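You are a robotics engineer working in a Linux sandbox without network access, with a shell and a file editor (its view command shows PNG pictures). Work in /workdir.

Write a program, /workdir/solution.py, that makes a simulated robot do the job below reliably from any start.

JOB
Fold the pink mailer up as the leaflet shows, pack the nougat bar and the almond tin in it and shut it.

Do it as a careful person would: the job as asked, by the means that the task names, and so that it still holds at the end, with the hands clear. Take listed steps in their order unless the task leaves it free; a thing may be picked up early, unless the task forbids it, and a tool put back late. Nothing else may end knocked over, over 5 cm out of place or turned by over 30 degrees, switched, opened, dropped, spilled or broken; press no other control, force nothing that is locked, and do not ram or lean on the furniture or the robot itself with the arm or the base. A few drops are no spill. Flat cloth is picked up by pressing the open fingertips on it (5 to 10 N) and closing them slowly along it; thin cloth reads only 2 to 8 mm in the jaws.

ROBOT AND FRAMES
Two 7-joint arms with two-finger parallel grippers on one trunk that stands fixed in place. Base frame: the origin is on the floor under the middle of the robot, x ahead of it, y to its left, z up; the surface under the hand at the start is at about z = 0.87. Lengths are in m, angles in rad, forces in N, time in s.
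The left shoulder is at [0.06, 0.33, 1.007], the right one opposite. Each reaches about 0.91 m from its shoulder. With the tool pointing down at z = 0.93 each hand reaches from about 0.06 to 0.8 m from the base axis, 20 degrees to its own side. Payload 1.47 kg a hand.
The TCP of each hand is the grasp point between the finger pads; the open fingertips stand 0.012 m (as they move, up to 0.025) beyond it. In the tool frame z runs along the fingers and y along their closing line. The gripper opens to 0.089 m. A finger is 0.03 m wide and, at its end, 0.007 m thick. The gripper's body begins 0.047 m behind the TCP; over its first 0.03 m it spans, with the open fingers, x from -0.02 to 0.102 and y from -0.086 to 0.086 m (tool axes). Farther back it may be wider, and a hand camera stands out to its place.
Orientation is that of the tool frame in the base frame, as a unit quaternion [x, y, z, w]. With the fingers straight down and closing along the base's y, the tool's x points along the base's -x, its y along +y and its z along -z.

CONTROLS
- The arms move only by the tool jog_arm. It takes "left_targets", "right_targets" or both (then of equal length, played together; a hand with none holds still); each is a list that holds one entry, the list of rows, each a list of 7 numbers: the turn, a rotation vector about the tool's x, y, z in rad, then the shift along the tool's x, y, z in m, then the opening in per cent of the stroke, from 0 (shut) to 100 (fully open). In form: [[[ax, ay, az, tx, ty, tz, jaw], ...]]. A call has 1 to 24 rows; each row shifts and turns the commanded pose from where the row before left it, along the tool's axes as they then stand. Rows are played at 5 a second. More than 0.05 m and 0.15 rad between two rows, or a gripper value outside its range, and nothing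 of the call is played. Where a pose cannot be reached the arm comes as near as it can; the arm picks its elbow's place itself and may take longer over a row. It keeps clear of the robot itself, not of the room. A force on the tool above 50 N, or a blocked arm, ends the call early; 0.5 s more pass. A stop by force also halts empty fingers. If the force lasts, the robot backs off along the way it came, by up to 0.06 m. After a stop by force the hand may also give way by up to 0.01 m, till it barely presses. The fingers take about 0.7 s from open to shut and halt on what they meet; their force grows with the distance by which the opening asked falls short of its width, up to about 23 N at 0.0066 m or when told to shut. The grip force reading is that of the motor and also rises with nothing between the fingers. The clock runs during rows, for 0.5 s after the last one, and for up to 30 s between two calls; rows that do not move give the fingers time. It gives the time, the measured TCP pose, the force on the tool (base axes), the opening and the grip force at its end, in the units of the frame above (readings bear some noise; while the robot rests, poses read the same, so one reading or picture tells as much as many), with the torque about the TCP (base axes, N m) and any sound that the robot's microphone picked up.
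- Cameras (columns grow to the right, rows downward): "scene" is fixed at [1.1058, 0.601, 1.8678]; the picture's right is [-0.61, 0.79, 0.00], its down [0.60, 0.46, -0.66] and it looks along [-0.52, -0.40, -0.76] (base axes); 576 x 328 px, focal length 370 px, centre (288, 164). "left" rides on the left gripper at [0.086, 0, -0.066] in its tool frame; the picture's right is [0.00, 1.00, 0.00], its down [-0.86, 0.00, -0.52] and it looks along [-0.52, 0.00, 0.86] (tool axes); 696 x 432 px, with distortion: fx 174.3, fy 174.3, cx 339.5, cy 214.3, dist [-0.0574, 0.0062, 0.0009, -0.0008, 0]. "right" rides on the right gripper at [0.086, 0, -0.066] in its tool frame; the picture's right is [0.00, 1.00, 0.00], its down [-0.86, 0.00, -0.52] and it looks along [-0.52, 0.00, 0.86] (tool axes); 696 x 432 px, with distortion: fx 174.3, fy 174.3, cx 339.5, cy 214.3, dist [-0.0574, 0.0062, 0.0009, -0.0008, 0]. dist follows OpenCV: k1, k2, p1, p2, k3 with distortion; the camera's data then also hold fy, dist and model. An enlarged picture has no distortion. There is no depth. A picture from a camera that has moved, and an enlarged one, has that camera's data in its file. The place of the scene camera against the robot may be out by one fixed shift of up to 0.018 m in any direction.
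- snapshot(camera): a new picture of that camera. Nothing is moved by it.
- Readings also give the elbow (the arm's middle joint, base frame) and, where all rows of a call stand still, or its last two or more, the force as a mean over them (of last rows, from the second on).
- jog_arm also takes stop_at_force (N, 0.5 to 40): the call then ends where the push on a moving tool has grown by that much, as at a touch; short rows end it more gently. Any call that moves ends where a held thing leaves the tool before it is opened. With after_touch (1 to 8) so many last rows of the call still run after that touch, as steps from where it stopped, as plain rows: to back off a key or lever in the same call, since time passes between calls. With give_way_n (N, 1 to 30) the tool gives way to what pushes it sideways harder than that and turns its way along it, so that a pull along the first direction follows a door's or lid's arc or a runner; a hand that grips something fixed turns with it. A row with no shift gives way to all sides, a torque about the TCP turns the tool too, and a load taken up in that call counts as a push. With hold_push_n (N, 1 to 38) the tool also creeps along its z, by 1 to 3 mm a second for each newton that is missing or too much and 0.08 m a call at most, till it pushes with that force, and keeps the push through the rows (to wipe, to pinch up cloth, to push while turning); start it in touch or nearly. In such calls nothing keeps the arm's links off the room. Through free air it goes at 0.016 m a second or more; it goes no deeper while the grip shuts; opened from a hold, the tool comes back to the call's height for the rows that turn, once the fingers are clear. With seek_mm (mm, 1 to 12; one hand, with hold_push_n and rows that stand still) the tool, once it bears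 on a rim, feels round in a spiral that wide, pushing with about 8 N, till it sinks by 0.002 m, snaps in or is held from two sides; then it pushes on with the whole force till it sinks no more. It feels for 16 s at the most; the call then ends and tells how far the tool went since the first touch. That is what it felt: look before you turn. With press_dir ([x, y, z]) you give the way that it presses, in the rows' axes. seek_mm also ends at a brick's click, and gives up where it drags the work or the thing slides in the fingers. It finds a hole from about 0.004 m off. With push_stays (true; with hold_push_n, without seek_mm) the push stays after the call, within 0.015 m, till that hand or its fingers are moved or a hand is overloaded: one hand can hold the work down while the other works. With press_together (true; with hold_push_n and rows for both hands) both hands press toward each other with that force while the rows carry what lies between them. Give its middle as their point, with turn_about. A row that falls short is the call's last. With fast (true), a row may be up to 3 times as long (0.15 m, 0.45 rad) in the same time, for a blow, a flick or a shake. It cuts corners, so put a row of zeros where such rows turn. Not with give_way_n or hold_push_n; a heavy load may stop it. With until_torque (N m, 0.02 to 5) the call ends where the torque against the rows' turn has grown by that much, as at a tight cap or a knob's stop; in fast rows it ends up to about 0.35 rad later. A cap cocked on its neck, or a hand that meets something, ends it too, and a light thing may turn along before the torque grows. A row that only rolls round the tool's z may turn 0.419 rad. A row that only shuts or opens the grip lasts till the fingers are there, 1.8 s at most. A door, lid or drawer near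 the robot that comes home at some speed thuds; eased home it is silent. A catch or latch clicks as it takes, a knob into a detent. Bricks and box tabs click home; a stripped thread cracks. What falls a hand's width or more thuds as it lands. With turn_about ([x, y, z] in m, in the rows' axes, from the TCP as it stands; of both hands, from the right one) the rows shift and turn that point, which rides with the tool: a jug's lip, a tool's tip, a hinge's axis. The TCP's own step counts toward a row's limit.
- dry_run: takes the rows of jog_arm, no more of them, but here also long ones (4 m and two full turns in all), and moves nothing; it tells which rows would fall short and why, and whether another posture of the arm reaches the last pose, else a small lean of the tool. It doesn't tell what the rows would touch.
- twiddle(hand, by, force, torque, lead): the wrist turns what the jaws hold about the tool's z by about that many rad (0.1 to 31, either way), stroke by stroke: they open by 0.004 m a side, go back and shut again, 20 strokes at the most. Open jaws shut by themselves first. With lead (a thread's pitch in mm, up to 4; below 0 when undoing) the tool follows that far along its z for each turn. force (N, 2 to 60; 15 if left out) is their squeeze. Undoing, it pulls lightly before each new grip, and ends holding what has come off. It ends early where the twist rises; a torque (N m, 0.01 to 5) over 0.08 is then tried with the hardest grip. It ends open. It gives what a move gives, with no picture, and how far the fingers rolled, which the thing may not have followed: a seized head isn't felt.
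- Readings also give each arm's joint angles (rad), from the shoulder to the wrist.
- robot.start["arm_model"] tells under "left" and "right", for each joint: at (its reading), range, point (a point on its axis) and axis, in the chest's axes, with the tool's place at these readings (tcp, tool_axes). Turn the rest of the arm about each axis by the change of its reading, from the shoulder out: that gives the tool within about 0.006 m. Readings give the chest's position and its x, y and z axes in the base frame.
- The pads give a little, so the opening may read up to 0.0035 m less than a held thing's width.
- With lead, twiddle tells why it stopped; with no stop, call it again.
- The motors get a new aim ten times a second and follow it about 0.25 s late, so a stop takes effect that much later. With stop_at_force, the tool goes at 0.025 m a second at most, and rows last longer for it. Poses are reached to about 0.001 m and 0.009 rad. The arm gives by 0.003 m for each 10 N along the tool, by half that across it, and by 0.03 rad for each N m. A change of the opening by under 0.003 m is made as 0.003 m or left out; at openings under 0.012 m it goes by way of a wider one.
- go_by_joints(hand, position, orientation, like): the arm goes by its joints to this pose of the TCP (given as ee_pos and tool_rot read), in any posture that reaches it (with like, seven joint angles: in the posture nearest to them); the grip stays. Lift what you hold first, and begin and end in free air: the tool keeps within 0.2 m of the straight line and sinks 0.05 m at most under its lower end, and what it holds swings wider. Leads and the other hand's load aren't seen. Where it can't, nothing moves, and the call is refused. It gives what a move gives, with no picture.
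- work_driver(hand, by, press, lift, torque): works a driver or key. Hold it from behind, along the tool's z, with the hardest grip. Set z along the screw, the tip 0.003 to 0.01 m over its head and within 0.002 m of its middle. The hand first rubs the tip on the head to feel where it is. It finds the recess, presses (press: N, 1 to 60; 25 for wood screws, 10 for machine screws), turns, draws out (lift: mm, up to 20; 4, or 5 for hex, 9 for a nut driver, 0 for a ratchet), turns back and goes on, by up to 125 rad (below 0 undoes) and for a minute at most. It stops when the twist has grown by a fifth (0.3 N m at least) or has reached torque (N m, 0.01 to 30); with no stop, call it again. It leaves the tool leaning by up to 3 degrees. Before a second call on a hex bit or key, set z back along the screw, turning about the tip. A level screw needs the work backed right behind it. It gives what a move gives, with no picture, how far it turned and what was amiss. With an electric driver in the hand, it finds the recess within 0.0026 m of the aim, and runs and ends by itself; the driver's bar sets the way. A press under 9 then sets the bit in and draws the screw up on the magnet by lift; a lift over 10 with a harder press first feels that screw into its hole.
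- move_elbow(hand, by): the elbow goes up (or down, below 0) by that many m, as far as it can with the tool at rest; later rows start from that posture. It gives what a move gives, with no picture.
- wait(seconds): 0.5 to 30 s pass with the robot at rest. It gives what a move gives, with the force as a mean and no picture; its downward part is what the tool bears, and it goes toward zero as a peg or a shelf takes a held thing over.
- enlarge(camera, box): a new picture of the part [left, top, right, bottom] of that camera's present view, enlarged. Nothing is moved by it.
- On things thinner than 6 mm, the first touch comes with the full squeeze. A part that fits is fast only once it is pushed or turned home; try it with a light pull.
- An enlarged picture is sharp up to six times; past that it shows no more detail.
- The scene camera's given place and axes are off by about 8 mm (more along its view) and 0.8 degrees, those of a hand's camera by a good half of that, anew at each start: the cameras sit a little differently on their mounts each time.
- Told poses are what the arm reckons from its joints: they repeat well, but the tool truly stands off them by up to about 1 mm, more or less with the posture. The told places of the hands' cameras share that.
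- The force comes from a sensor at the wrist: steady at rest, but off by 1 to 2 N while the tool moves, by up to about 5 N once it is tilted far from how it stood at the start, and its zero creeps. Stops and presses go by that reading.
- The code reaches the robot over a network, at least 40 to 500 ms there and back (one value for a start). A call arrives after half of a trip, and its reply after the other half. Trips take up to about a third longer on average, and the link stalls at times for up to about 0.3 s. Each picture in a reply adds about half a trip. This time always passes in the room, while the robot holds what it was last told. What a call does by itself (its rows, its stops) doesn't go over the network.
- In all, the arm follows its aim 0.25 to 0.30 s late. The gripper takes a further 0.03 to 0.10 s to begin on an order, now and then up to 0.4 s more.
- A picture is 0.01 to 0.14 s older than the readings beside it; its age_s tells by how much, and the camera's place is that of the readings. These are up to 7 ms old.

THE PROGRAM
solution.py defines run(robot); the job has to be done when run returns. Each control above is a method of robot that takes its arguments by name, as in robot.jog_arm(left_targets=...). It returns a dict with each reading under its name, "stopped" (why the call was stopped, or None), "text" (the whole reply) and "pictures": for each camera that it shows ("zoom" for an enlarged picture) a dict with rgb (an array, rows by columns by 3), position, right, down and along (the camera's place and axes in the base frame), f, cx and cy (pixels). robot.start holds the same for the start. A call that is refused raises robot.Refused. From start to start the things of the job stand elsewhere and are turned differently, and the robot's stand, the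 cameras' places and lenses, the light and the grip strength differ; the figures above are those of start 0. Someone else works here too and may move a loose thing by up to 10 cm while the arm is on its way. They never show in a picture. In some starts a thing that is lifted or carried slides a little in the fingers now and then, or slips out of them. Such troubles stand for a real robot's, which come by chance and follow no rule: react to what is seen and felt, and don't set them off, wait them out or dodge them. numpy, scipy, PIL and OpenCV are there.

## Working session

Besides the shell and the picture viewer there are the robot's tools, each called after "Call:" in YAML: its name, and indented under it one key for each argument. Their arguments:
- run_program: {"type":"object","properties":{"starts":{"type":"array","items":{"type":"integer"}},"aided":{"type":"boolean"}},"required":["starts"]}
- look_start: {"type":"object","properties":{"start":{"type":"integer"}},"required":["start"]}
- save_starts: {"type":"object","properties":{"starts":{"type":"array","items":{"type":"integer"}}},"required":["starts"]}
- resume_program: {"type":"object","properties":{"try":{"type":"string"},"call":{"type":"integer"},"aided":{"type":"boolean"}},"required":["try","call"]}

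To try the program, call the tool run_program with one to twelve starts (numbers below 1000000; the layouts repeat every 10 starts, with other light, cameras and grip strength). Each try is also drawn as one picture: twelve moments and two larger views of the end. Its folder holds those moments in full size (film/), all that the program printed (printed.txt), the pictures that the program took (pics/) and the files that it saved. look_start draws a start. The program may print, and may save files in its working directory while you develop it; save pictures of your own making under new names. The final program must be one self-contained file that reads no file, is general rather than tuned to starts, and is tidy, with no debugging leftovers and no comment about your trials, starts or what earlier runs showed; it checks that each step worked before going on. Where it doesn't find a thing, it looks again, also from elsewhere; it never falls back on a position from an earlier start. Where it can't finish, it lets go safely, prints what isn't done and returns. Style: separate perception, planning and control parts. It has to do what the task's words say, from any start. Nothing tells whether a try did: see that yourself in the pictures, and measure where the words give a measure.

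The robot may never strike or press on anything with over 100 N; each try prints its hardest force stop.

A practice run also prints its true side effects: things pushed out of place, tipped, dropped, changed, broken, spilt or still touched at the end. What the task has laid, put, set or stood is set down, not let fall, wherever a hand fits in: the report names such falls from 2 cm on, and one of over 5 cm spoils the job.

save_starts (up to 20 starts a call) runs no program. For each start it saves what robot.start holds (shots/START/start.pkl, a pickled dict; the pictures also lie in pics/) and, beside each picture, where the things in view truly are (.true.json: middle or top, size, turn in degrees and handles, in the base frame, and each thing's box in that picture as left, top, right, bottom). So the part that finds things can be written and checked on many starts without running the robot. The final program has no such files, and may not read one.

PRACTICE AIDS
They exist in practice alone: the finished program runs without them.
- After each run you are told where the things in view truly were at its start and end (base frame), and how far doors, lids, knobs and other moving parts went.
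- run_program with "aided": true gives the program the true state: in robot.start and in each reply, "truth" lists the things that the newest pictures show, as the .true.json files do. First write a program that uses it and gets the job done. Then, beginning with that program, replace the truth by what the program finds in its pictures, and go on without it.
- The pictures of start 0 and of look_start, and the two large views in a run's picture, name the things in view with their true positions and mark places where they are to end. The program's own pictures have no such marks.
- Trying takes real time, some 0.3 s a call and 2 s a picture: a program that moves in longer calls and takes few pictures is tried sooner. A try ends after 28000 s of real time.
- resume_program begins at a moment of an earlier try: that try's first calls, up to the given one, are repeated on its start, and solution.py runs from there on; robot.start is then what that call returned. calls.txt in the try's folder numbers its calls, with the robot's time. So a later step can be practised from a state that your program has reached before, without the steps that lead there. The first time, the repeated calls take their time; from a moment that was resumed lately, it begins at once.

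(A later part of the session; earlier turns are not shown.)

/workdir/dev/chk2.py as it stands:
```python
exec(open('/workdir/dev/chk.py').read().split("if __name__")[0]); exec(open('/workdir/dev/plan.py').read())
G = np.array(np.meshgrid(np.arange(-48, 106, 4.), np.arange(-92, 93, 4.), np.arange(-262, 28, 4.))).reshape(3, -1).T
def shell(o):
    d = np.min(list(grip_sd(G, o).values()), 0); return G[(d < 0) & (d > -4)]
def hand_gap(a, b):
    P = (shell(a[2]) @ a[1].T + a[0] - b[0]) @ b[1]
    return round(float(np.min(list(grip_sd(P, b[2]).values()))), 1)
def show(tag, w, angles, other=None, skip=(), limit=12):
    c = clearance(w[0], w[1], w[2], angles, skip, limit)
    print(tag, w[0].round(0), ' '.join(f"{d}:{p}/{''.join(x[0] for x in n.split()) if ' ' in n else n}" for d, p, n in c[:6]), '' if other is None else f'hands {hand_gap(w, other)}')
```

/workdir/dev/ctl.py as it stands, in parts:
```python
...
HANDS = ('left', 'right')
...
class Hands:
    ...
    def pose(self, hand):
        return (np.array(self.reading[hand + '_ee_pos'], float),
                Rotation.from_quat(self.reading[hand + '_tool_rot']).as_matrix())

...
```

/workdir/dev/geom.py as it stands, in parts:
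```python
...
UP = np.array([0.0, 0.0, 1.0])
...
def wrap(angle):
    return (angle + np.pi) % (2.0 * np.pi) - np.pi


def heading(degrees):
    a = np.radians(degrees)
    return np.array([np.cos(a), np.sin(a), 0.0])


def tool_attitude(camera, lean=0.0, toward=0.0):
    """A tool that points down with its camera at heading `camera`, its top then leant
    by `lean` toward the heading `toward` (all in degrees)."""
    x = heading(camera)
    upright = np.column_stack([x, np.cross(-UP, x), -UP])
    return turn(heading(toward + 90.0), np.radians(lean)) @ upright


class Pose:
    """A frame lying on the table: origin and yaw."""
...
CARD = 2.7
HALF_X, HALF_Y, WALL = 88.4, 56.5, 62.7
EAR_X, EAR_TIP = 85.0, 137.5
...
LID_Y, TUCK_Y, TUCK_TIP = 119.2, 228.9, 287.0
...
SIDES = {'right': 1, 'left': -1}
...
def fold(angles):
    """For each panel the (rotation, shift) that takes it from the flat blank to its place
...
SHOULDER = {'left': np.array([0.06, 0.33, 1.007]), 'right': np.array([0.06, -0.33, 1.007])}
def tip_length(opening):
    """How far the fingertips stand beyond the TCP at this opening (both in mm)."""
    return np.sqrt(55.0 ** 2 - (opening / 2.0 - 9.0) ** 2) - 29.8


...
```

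```bash
cd /workdir/dev
cat > plan.py <<'E'


# ----------------------------------------------------------------------------------------
# Planning: where the fingers go. A waypoint is (TCP, attitude, opening); those planned
# here are in the blank's frame and in millimetres.
# ----------------------------------------------------------------------------------------

ALONG, LIDWARD = np.array([1.0, 0.0, 0.0]), np.array([0.0, 1.0, 0.0])
WALLS = {'front': -1.0, 'back': 1.0}
TIP_CORNERS = np.array([(x * width, y * thick, -back) for x in (-1, 1) for y in (-1, 1)
                        for width, thick, back in ((16.0, 6.5, 0.0), (8.0, 13.5, 8.0))])


def stance(point, attitude, opening, finger=None):
    """The waypoint that has the middle between the fingertips at `point`; with `finger`, a
    direction, the tip of the pad on that side instead."""
    offset = np.array([0.0, 0.0, tip_length(opening)])
    if finger is not None:
        offset[1] = np.sign(attitude[:, 1] @ finger) * opening / 2.0
    return np.asarray(point, float) - attitude @ offset, attitude, opening


def against(point, normal, attitude):
    """The shut fingertips just touching a surface, their middle over `point`."""
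    return stance(point - (TIP_CORNERS @ attitude.T @ normal).min() * normal, attitude, 0.0)


def moved(waypoint, offset):
    return waypoint[0] + offset, *waypoint[1:]


def on_panel(name, angles, flat_point):
    """Where a point of the flat blank lies once its panel is folded."""
    rot, shift = fold(angles)[name]
    return rot @ np.asarray(flat_point, float) + shift


def behind(name, angles, flat_point, attitude, gap=0.0):
    """The shut fingertips `gap` off a point of a panel's outer face."""
    normal = -fold(angles)[name][0][:, 2]
    return against(on_panel(name, angles, [*flat_point, -gap]), normal, attitude)


def steps(first, last, size):
    """Values from `first` (left out) to `last`, no more than `size` apart."""
    return np.linspace(first, last, int(np.ceil(abs(last - first) / size)) + 1)[1:]


def between(first, last, turn_by, part):
    return Pose(*(first.origin + (last.origin - first.origin) * part), first.yaw + turn_by * part)


# --- sliding the flat blank under a fingertip of each hand

DRAG_RADIUS = 135.0
MAX_SKEW = np.radians(60.0)


def reaching(hand, places):
    """A tool attitude (base frame) that reaches all these places on the table."""
    offsets = np.array(places) - SHOULDER[hand]
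    bearing = np.degrees(np.arctan2(offsets[:, 1].mean(), offsets[:, 0].mean()))
    lean = np.clip((np.linalg.norm(offsets[:, :2], axis=1).max() - 0.65) * 170.0, 0.0, 22.0)
    return tool_attitude(bearing, lean, bearing + 180.0)


def plan_stroke(blank, goal):
    """One stroke toward `goal`: the poses of the blank, and each hand's spot on it and attitude.
    The blank is first brought to the goal's place, where it has room, and turned there."""
    wanted = wrap(goal.yaw - blank.yaw)
    there = Pose(*goal.origin, blank.yaw)
    options = []
    for bearing in np.r_[-42.0:43.0:7.0, 138.0:223.0:7.0]:
        skew = wrap(blank.yaw + np.radians(bearing - 90.0))
        if abs(skew) > MAX_SKEW:
            continue
        spots = {'left': DRAG_RADIUS * heading(bearing), 'right': -DRAG_RADIUS * heading(bearing)}
        turn_by = np.clip(skew + wanted, -MAX_SKEW, MAX_SKEW) - skew
        poses = [blank, there] + [between(there, there, angle, 1.0) for angle in steps(0.0, turn_by, 0.2)]
        places = {hand: [pose.point(spots[hand]) for pose in poses] for hand in HANDS}
        strain = max(np.linalg.norm((place - SHOULDER[hand])[:2]) for hand in HANDS for place in places[hand])
        cost = abs(wanted - turn_by) + 0.1 * abs(skew) + 30.0 * max(0.0, strain - 0.72)
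        options.append((cost, poses, spots, {hand: reaching(hand, places[hand]) for hand in HANDS}))
    return min(options, key=lambda option: option[0])[1:]


# --- the long walls: each is pried off the table by the free edge of its last panel

WORK_X = -32.0
FREE_EDGE = {'front': ('front', -LID_Y), 'back': ('tuck', TUCK_TIP)}


def floor_stance(wall):
    """Holding the floor down, out of the way of this wall."""
    away = -90.0 * WALLS[wall]
    return against(np.array([WORK_X, -15.0 * WALLS[wall], CARD]), UP, tool_attitude(away, 20.0, away))


def from_wall(wall, lean):
    return tool_attitude(180.0, lean, 90.0 * WALLS[wall])


def pry_stance(wall, angle, gap=0.0):
    """The face of one pad on the free edge, whose panel is raised by `angle`."""
    name, edge = FREE_EDGE[wall]
    point = on_panel(name, {name: angle}, [WORK_X, edge + gap * WALLS[wall], 0.0])
    return stance(point, from_wall(wall, 5.0), 50.0, WALLS[wall] * LIDWARD)


def scoop_stance(wall, angle, overlap):
    """One pad as a ramp under the free edge, `overlap` in from it."""
    point = on_panel(wall, {wall: angle}, [WORK_X, FREE_EDGE[wall][1] - overlap * WALLS[wall], 0.0])
    point[2] = max(point[2], 6.0)
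    return stance(point, from_wall(wall, 38.0), 44.0, WALLS[wall] * LIDWARD)


def wall_stance(wall, angle, radius, lean=48.0, gap=0.0):
    """The shut fingertips behind a long wall, `radius` from its crease."""
    return behind(wall, {wall: angle}, (WORK_X, WALLS[wall] * (HALF_Y + radius)), from_wall(wall, lean), gap)


# --- the front wall as a handle

HANDLE_X = {'left': -40.0, 'right': 40.0}
HANDLE_CAMERA = {'left': 180.0, 'right': 0.0}


def handle_stance(hand, opening, angle=90.0):
    """Astride the front wall while that stands at `angle`."""
    tip = on_panel('front', {'front': angle}, [HANDLE_X[hand], 32.0 - LID_Y, CARD / 2.0])
    return stance(tip, tool_attitude(HANDLE_CAMERA[hand], 90.0 - angle, -90.0), opening)


# --- ears and side walls


def from_side(side, lean, azimuth=0.0):
    """A tool that comes from this side of the box, its camera to the front; `azimuth` swings it
    toward the lid."""
    toward = azimuth if side == 'right' else 180.0 - azimuth
    return tool_attitude(toward - 90.0 * SIDES[side], lean, toward)


def ear_stance(side, wall, walls, angle, gap=0.0):
    name = f'{side} {wall} ear'
    lean = np.interp(angle, (40.0, 140.0), (60.0, 25.0))
    azimuth = np.interp(angle, (0.0, 100.0), (15.0, -12.0)) * WALLS[wall]
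    point = SIDES[side] * (EAR_X + 39.0), WALLS[wall] * (HALF_Y + 30.0)
    return behind(name, {**walls, name: angle}, point, from_side(side, lean, azimuth), gap)
E
cat > t1.py <<'E'
exec(open('/workdir/dev/chk2.py').read())
for wall,A in (('front',{}),('back',{'front':86})):
    H=floor_stance(wall); show('hold '+wall,H,A,skip=[('pad','floor')])
    show('pry',pry_stance(wall,38),{**A,FREE_EDGE[wall][0]:38},H)
    for a,o in ((0,-12),(0,3),(25,20),(70,20)): show(f'scoop{a}',scoop_stance(wall,a,o),{**A,wall:a} if a else {**A,FREE_EDGE[wall][0]:14},H)
    for a,r,l in ((12,50,0),(90,46,0),(120,46,-20),(147,46,-47)):
        if wall=='back' and a==12: r=208
        B={**A,wall:a,'lid':l if wall=='back' else 0}
        show(f'push{a}',wall_stance(wall,a,r),B,H,skip=[('pad',wall)]); 
    show('   hold',H,B,skip=[('pad','floor')])
H=handle_stance('left',2.7); W={'front':90,'back':86,'lid':-22}
A=dict(W)
for wall in ('back','front'):
    n=f'right {wall} ear'
    for a,g in ((0,14),(0,0),(30,0),(60,0),(90,0),(120,0),(160,0)):
        show(f'{wall}{a}',ear_stance('right',wall,W,a,g),{**A,n:a},H,skip=[('pad',n),('fing',n)])
    A[n]=92
E
python3 t1.py
```

```text
hold front [-32.  23.  31.] 2.7:pad/table 10.3:fing/floor 
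pry [-32. -84.  64.] -0.4:pad/front 8.5:fing/front hands 21.4
scoop0 [ -32. -128.   38.] 2.4:pad/table 4.7:fing/table hands 95.9
scoop0 [ -32. -113.   38.] 2.2:pad/table 4.0:fing/table 4.2:pad/front 10.2:fing/front hands 81.5
scoop25 [-32. -93.  50.] -4.1:pad/front -3.2:fing/front hands 66.4
scoop70 [-32. -70.  73.] 0.3:pad/front 8.2:fing/front hands 51.3
push12 [ -32. -127.   11.] -4.9:fing/front -4.1:fing/table -3.6:link/table -3.1:pad/table 4.6:body/table hands 108.7
push90 [-32. -80.  64.] 1.6:fing/front hands 70.7
push120 [-32. -54.  59.] 6.5:fing/front hands 44.3
push147 [-32. -38.  45.] 6.0:fing/front hands 24.4
   hold [-32.  23.  31.] 2.7:pad/table 9.8:pad/front 10.3:fing/floor 
hold back [-32. -23.  31.] 2.6:body/front 2.7:pad/table 4.3:body/lfe 8.7:link/front 10.3:fing/floor 
pry [-32. 253.  61.] -0.4:pad/tuck 8.5:fing/tuck hands 190.0
scoop0 [-32. 296.  38.] 2.5:pad/table 4.6:fing/table hands 261.7
scoop0 [-32. 281.  38.] 2.2:pad/table 3.4:pad/tuck 4.0:fing/table 9.4:fing/tuck hands 246.8
scoop25 [-32. 245. 121.] -4.6:pad/tuck -3.2:fing/tuck hands 217.9
scoop70 [-32. 127. 231.] 0.2:pad/tuck 8.2:fing/tuck hands 135.1
push12 [-32. 282.  44.] -4.8:fing/tuck -4.3:pad/tuck hands 263.3
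push90 [-32.  80.  64.] 1.6:fing/back 1.6:fing/lid 8.4:pad/lid hands 70.7
push120 [-32.  54.  59.] 6.4:fing/back 6.6:fing/lid 9.0:pad/lid hands 44.3
push147 [-32.  38.  45.] 6.0:fing/back 10.1:pad/lid hands 24.4
   hold [-32. -23.  31.] -3.6:body/lid -0.2:body/tuck 2.6:body/front 2.7:pad/table 4.3:body/lfe 8.7:link/front 
back0 [144.  96.  41.]  hands 179.3
back0 [144.  82.  42.]  hands 172.9
back30 [148.  56.  44.]  hands 165.3
back60 [135.  31.  48.]  hands 146.5
back90 [110.  17.  52.]  hands 106.6
back120 [88. 17. 55.]  hands 75.6
back160 [65. 26. 56.]  hands 54.1
front0 [144. -94.  44.]  hands 149.3
front0 [144. -80.  44.]  hands 146.6
front30 [148. -53.  44.]  hands 149.5
front60 [135. -29.  46.]  hands 132.3
front90 [110. -15.  49.] 8.0:pad/rbe hands 98.4
front120 [ 88. -14.  52.] 4.0:pad/rbe 11.6:fing/rbe hands 68.0
front160 [ 65. -24.  54.]  hands 39.3
```

```bash
cd /workdir/dev; cat mk.sh; cat geom.py; cat ctl.py
```

```text
#!/bin/bash
cd /workdir/dev; cat geom.py ctl.py plan.py job.py dbg.py x2.py r1.py > ../solution.py; python3 -m py_compile ../solution.py
import numpy as np
import cv2
from scipy.spatial.transform import Rotation

MM = 0.001
UP = np.array([0.0, 0.0, 1.0])


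def unit(v):
    v = np.asarray(v, float)
    return v / np.linalg.norm(v)


def turn(axis, angle):
    """Rotation matrix for `angle` rad about the unit vector `axis`."""
    x, y, z = axis
    k = np.array([[0.0, -z, y], [z, 0.0, -x], [-y, x, 0.0]])
    return np.eye(3) + np.sin(angle) * k + (1.0 - np.cos(angle)) * k @ k


def rotvec(matrix):
    return Rotation.from_matrix(matrix).as_rotvec()


def from_rotvec(w):
    angle = np.linalg.norm(w)
    return np.eye(3) if angle < 1e-12 else turn(np.asarray(w) / angle, angle)


def wrap(angle):
    return (angle + np.pi) % (2.0 * np.pi) - np.pi


def heading(degrees):
    a = np.radians(degrees)
    return np.array([np.cos(a), np.sin(a), 0.0])


def tool_attitude(camera, lean=0.0, toward=0.0):
    """A tool that points down with its camera at heading `camera`, its top then leant
    by `lean` toward the heading `toward` (all in degrees)."""
    x = heading(camera)
    upright = np.column_stack([x, np.cross(-UP, x), -UP])
    return turn(heading(toward + 90.0), np.radians(lean)) @ upright


class Pose:
    """A frame lying on the table: origin and yaw."""

    def __init__(self, x, y, z, yaw):
        self.origin = np.array([x, y, z], float)
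        self.yaw = float(wrap(yaw))
        self.axes = turn(UP, self.yaw)

    def point(self, millimetres):
        return self.origin + np.asarray(millimetres, float) @ self.axes.T * MM

    def local(self, point):
        return (np.asarray(point) - self.origin) @ self.axes / MM


# ----------------------------------------------------------------------------------------
# The mailer. Millimetres in the blank's own frame: the origin is under the middle of the
# floor panel, y points toward the lid and x along the long walls.
# ----------------------------------------------------------------------------------------

CARD = 2.7
HALF_X, HALF_Y, WALL = 88.4, 56.5, 62.7
EAR_X, EAR_TIP = 85.0, 137.5
TOP_X, INNER_X, SIDE_TIP = 151.2, 158.3, 219.0
LID_Y, TUCK_Y, TUCK_TIP = 119.2, 228.9, 287.0
WING_X, WING_TIP = 77.2, 131.0
SIDES = {'right': 1, 'left': -1}


class Panel:
    """A flat piece that hangs on `parent` by a crease through `pivot`; `out` points from
    the crease into the piece while the blank is flat."""

    def __init__(self, parent, pivot, out, outline):
        self.parent = parent
        self.pivot = np.array([*pivot, CARD / 2.0])
        self.out = np.array([*out, 0.0])
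        self.axis = np.cross(self.out, UP)
        self.outline = np.array(outline, float)


def cut_blank():
    def both(half):
        return half + [(-x, y) for x, y in reversed(half)]

    notch = [(11.0 * np.cos(a), -LID_Y + 11.0 * np.sin(a)) for a in np.linspace(0, np.pi / 2, 4)[:3]]
    corner = [(52.5 + 20.0 * np.cos(a), 267.0 + 20.0 * np.sin(a)) for a in np.linspace(0, np.pi / 2, 5)]
    panels = {
        'floor': Panel(None, (0, 0), (0, 1), both([(HALF_X, -HALF_Y), (HALF_X, HALF_Y)])),
        'front': Panel('floor', (0, -HALF_Y), (0, -1), both([(EAR_X, -HALF_Y), (EAR_X, -LID_Y)] + notch)),
        'back': Panel('floor', (0, HALF_Y), (0, 1), both([(EAR_X, HALF_Y), (EAR_X, LID_Y)])),
        'lid': Panel('back', (0, LID_Y), (0, 1), both([(WING_X, LID_Y), (WING_X, TUCK_Y)])),
        'tuck': Panel('lid', (0, TUCK_Y), (0, 1), both([(72.5, TUCK_Y)] + corner)),
    }
    ear = [(EAR_X, 60.0), (134.0, 60.0), (EAR_TIP, 63.5), (EAR_TIP, 101.0), (112.0, 115.5), (EAR_X, 117.5)]
    wing = [(WING_X, 121.5), (90.0, 124.5), (105.0, 133.0), (119.0, 149.0), (WING_TIP, 168.0),
            (WING_TIP, 203.0), (WING_X, 222.0)]
    for side, s in SIDES.items():
        def strip(x0, y0, x1, y1):
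            return [(s * x0, -y0), (s * x1, -y1), (s * x1, y1), (s * x0, y0)]

        panels[side + ' outer'] = Panel('floor', (s * HALF_X, 0), (s, 0), strip(HALF_X, 57.5, TOP_X, 57.5))
        panels[side + ' top'] = Panel(side + ' outer', (s * TOP_X, 0), (s, 0), strip(TOP_X, 53.7, INNER_X, 53.5))
        panels[side + ' inner'] = Panel(side + ' top', (s * INNER_X, 0), (s, 0), strip(INNER_X, 53.5, SIDE_TIP, 51.0))
        panels[side + ' wing'] = Panel('lid', (s * WING_X, 0), (s, 0), [(s * x, y) for x, y in wing])
        for wall, e in (('front', -1), ('back', 1)):
            panels[f'{side} {wall} ear'] = Panel(wall, (s * EAR_X, 0), (s, 0), [(s * x, e * y) for x, y in ear])
    return panels


PANELS = cut_blank()


def fold(angles):
    """For each panel the (rotation, shift) that takes it from the flat blank to its place
    at these crease angles (degrees; creases not named are flat)."""
    placed = {'floor': (np.eye(3), np.zeros(3))}
    for name, panel in PANELS.items():
        if panel.parent:
            rot, shift = placed[panel.parent]
            own = turn(panel.axis, np.radians(angles.get(name, 0.0)))
            placed[name] = (rot @ own, rot @ (panel.pivot - own @ panel.pivot) + shift)
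    return placed


# ----------------------------------------------------------------------------------------
# The robot's shape
# ----------------------------------------------------------------------------------------

STROKE = 88.9
SHOULDER = {'left': np.array([0.06, 0.33, 1.007]), 'right': np.array([0.06, -0.33, 1.007])}


def tip_length(opening):
    """How far the fingertips stand beyond the TCP at this opening (both in mm)."""
    return np.sqrt(55.0 ** 2 - (opening / 2.0 - 9.0) ** 2) - 29.8


class ArmModel:
    """Kinematics of one arm, from the robot's own description of its joints."""

    def __init__(self, start, hand):
        model = start['arm_model'][hand]
        chest, axes = np.array(start['chest position']), np.array(start['chest axes']).T
        self.zero = np.array(model['at'])
        self.limits = np.array(model['range'])
        self.points = np.array(model['point']) @ axes.T + chest
        self.axes = np.array([unit(a) for a in np.array(model['axis']) @ axes.T])
        self.tcp = axes @ np.array(model['tcp']) + chest
        self.attitude = Rotation.from_matrix(axes @ np.array(model['tool_axes']).T).as_matrix()

    def forward(self, joints):
        """TCP, tool attitude, and a point and the direction of each joint's axis."""
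        rot, shift, points, axes = np.eye(3), np.zeros(3), [], []
        for point, axis, angle in zip(self.points, self.axes, joints - self.zero):
            points.append(rot @ point + shift)
            axes.append(rot @ axis)
            own = turn(axis, angle)
            rot, shift = rot @ own, rot @ (point - own @ point) + shift
        return rot @ self.tcp + shift, rot @ self.attitude, np.array(points), np.array(axes)

    def inverse(self, position, attitude, joints, easy=None):
        """Joints near `joints` for this pose, drawn toward `easy`; None if out of reach."""
        joints = np.array(joints, float)
        for step in range(60):
            tcp, rot, points, axes = self.forward(joints)
            error = np.r_[position - tcp, 0.3 * rotvec(attitude @ rot.T)]
            settling = easy is None or step >= 20
            if settling and np.linalg.norm(error) < 3e-4:
                return joints
            jacobian = np.vstack([np.cross(axes, tcp - points).T, 0.3 * axes.T])
            solver = jacobian.T @ np.linalg.inv(jacobian @ jacobian.T + 1e-4 * np.eye(6))
            change = solver @ error
            if not settling:
                change += (np.eye(7) - solver @ jacobian) @ (0.3 * (easy - joints))
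            change *= min(1.0, 0.4 / max(np.abs(change).max(), 1e-9))
            joints = np.clip(joints + change, self.limits[:, 0] + 0.05, self.limits[:, 1] - 0.05)
        return None

    def posture(self, position, attitude):
        """The plain elbow-up posture for a pose, or None."""
        offset = position - self.points[0]
        bearing = np.arctan2(offset[1], offset[0])
        sense = np.sign(self.axes[0][2])
        roll = sense * wrap(bearing - twist_of(attitude))
        easy = np.array([sense * bearing, 0.2, 0.0, 1.5, 0.0, 1.4, np.clip(roll, -2.8, 2.8)])
        return self.inverse(position, attitude, easy, easy)


def swing_of(attitude):
    """The rotation vector that leans a tool pointing down into this attitude."""
    axis = np.cross(-UP, attitude[:, 2])
    size = np.linalg.norm(axis)
    return axis if size < 1e-9 else axis / size * np.arctan2(size, -attitude[2, 2])


def twist_of(attitude):
    """The heading (rad) of the tool's camera once the lean is taken out."""
    x = from_rotvec(swing_of(attitude)).T @ attitude[:, 0]
    return np.arctan2(x[1], x[0])


# ----------------------------------------------------------------------------------------
# Control: moving the hands
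# ----------------------------------------------------------------------------------------

HANDS = ('left', 'right')
ROW_S = 0.2
MAX_ROWS = 24


class Trouble(Exception):
    """A step did not go as it should."""


class Hands:
    """Plays tool paths on the robot and keeps track of what each hand was last told."""

    def __init__(self, robot):
        self.robot = robot
        self.reading = robot.start
        self.aim = {hand: self.pose(hand) for hand in HANDS}
        self.jaw = {hand: min(STROKE, self.opening(hand)) for hand in HANDS}

    def pose(self, hand):
        return (np.array(self.reading[hand + '_ee_pos'], float),
                Rotation.from_quat(self.reading[hand + '_tool_rot']).as_matrix())

    def opening(self, hand):
        return self.reading[hand + '_opening'] / MM

    def joints(self, hand):
        return np.array(self.reading[hand + '_joint angles'], float)

    def force(self, hand):
        return np.array(self.reading.get(hand + '_mean force', self.reading[hand + '_ft_force']), float)

    def rest(self, seconds=0.5):
        self.reading = self.robot.wait(seconds=seconds)

    def take_bearings(self, hand):
        """Go on from where the hand truly is."""
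        self.aim[hand] = self.pose(hand)

    def ease_off(self, hand, offset):
        """Leaves a contact by `offset` (mm, base axes) and takes fresh bearings in free air."""
        self.move(hand, [self.shifted(hand, offset)], speed=0.06, dwell=1)
        self.take_bearings(hand)

    def rows(self, hand, path, speed, spin):
        """Rows that lead through `path`, a list of (position, attitude, opening) in which None
        stands for "as before", and the pose and opening that each row ends at."""
        position, attitude = self.aim[hand]
        jaw = self.jaw[hand]
        rows, marks = [], []
        for goal, goal_attitude, goal_jaw in path:
            goal = position if goal is None else np.asarray(goal, float)
            goal_attitude = attitude if goal_attitude is None else goal_attitude
            goal_jaw = jaw if goal_jaw is None else goal_jaw
            origin, first_jaw = position, jaw
            swing, twist = swing_of(attitude), twist_of(attitude)
            more_swing = swing_of(goal_attitude) - swing
            more_twist = self.roll_between(hand, (position, attitude), (goal, goal_attitude))
            count = int(np.ceil(max(1.0, np.linalg.norm(goal - origin) / (speed * ROW_S),
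                                    (np.linalg.norm(more_swing) + abs(more_twist)) / (spin * ROW_S))))
            for part in np.arange(1, count + 1) / count:
                there = origin + (goal - origin) * part
                turned = from_rotvec(swing + more_swing * part) @ tool_attitude(np.degrees(twist + more_twist * part))
                jaw = first_jaw + (goal_jaw - first_jaw) * part
                row = [*rotvec(attitude.T @ turned), *(attitude.T @ (there - position)),
                       np.clip(100.0 * jaw / STROKE, 0.0, 100.0)]
                rows.append([float(value) for value in row])
                position, attitude = there, turned
                marks.append((position, attitude, jaw))
        return rows, marks

    @staticmethod
    def roll_between(hand, first, second):
        """The roll from one pose to another that does not wind the last joint past its stop."""
        short = wrap(twist_of(second[1]) - twist_of(first[1]))
        if abs(short) < 0.6:
            return short

        def unwound(position, attitude):
            offset = position - 0.25 * attitude[:, 2] - SHOULDER[hand]
            bearing = np.arctan2(offset[1], offset[0])
            return bearing + wrap(twist_of(attitude) - bearing)

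        return unwound(*second) - unwound(*first)

    def move(self, hand, path, speed=0.2, spin=0.7, dwell=0, **options):
        """Moves one hand along a path; gives why it was stopped, or None."""
        return self.move_together({hand: path}, speed, spin, dwell, **options)

    def move_together(self, paths, speed=0.2, spin=0.7, dwell=0, **options):
        plans = {hand: self.rows(hand, path, speed, spin) for hand, path in paths.items()}
        length = max(len(rows) for rows, _ in plans.values()) + dwell
        for rows, marks in plans.values():
            rows += [[0.0] * 6 + [rows[-1][6]]] * (length - len(rows))
            marks += [marks[-1]] * (length - len(marks))
        calls = -(-length // MAX_ROWS)
        cuts = [length * k // calls for k in range(calls + 1)]
        for begin, end in zip(cuts, cuts[1:]):
            targets = {hand + '_targets': [rows[begin:end]] for hand, (rows, _) in plans.items()}
            self.reading = self.robot.jog_arm(**targets, **options)
            stopped = self.reading['stopped']
            for hand, (_, marks) in plans.items():
                self.aim[hand], self.jaw[hand] = marks[end - 1][:2], marks[end - 1][2]
                if stopped or 'hold_push_n' in options:
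                    self.take_bearings(hand)
            if stopped:
                return stopped
        return None

    def push(self, hand, path, direction, newtons, **options):
        """Moves along a path while pushing toward `direction` (base axes) with a steady force."""
        way = self.aim[hand][1].T @ unit(direction)
        return self.move(hand, path, hold_push_n=float(newtons), press_dir=[float(v) for v in way], **options)

    def shifted(self, hand, offset):
        """A waypoint `offset` (mm, base axes) from the hand's aim."""
        return self.aim[hand][0] + np.asarray(offset, float) * MM, None, None

    def swing_to(self, hand, position, attitude, joints):
        self.reading = self.robot.go_by_joints(
            hand=hand, position=[float(v) for v in position], like=[float(v) for v in joints],
            orientation=[float(v) for v in Rotation.from_matrix(attitude).as_quat()])
        self.take_bearings(hand)
```

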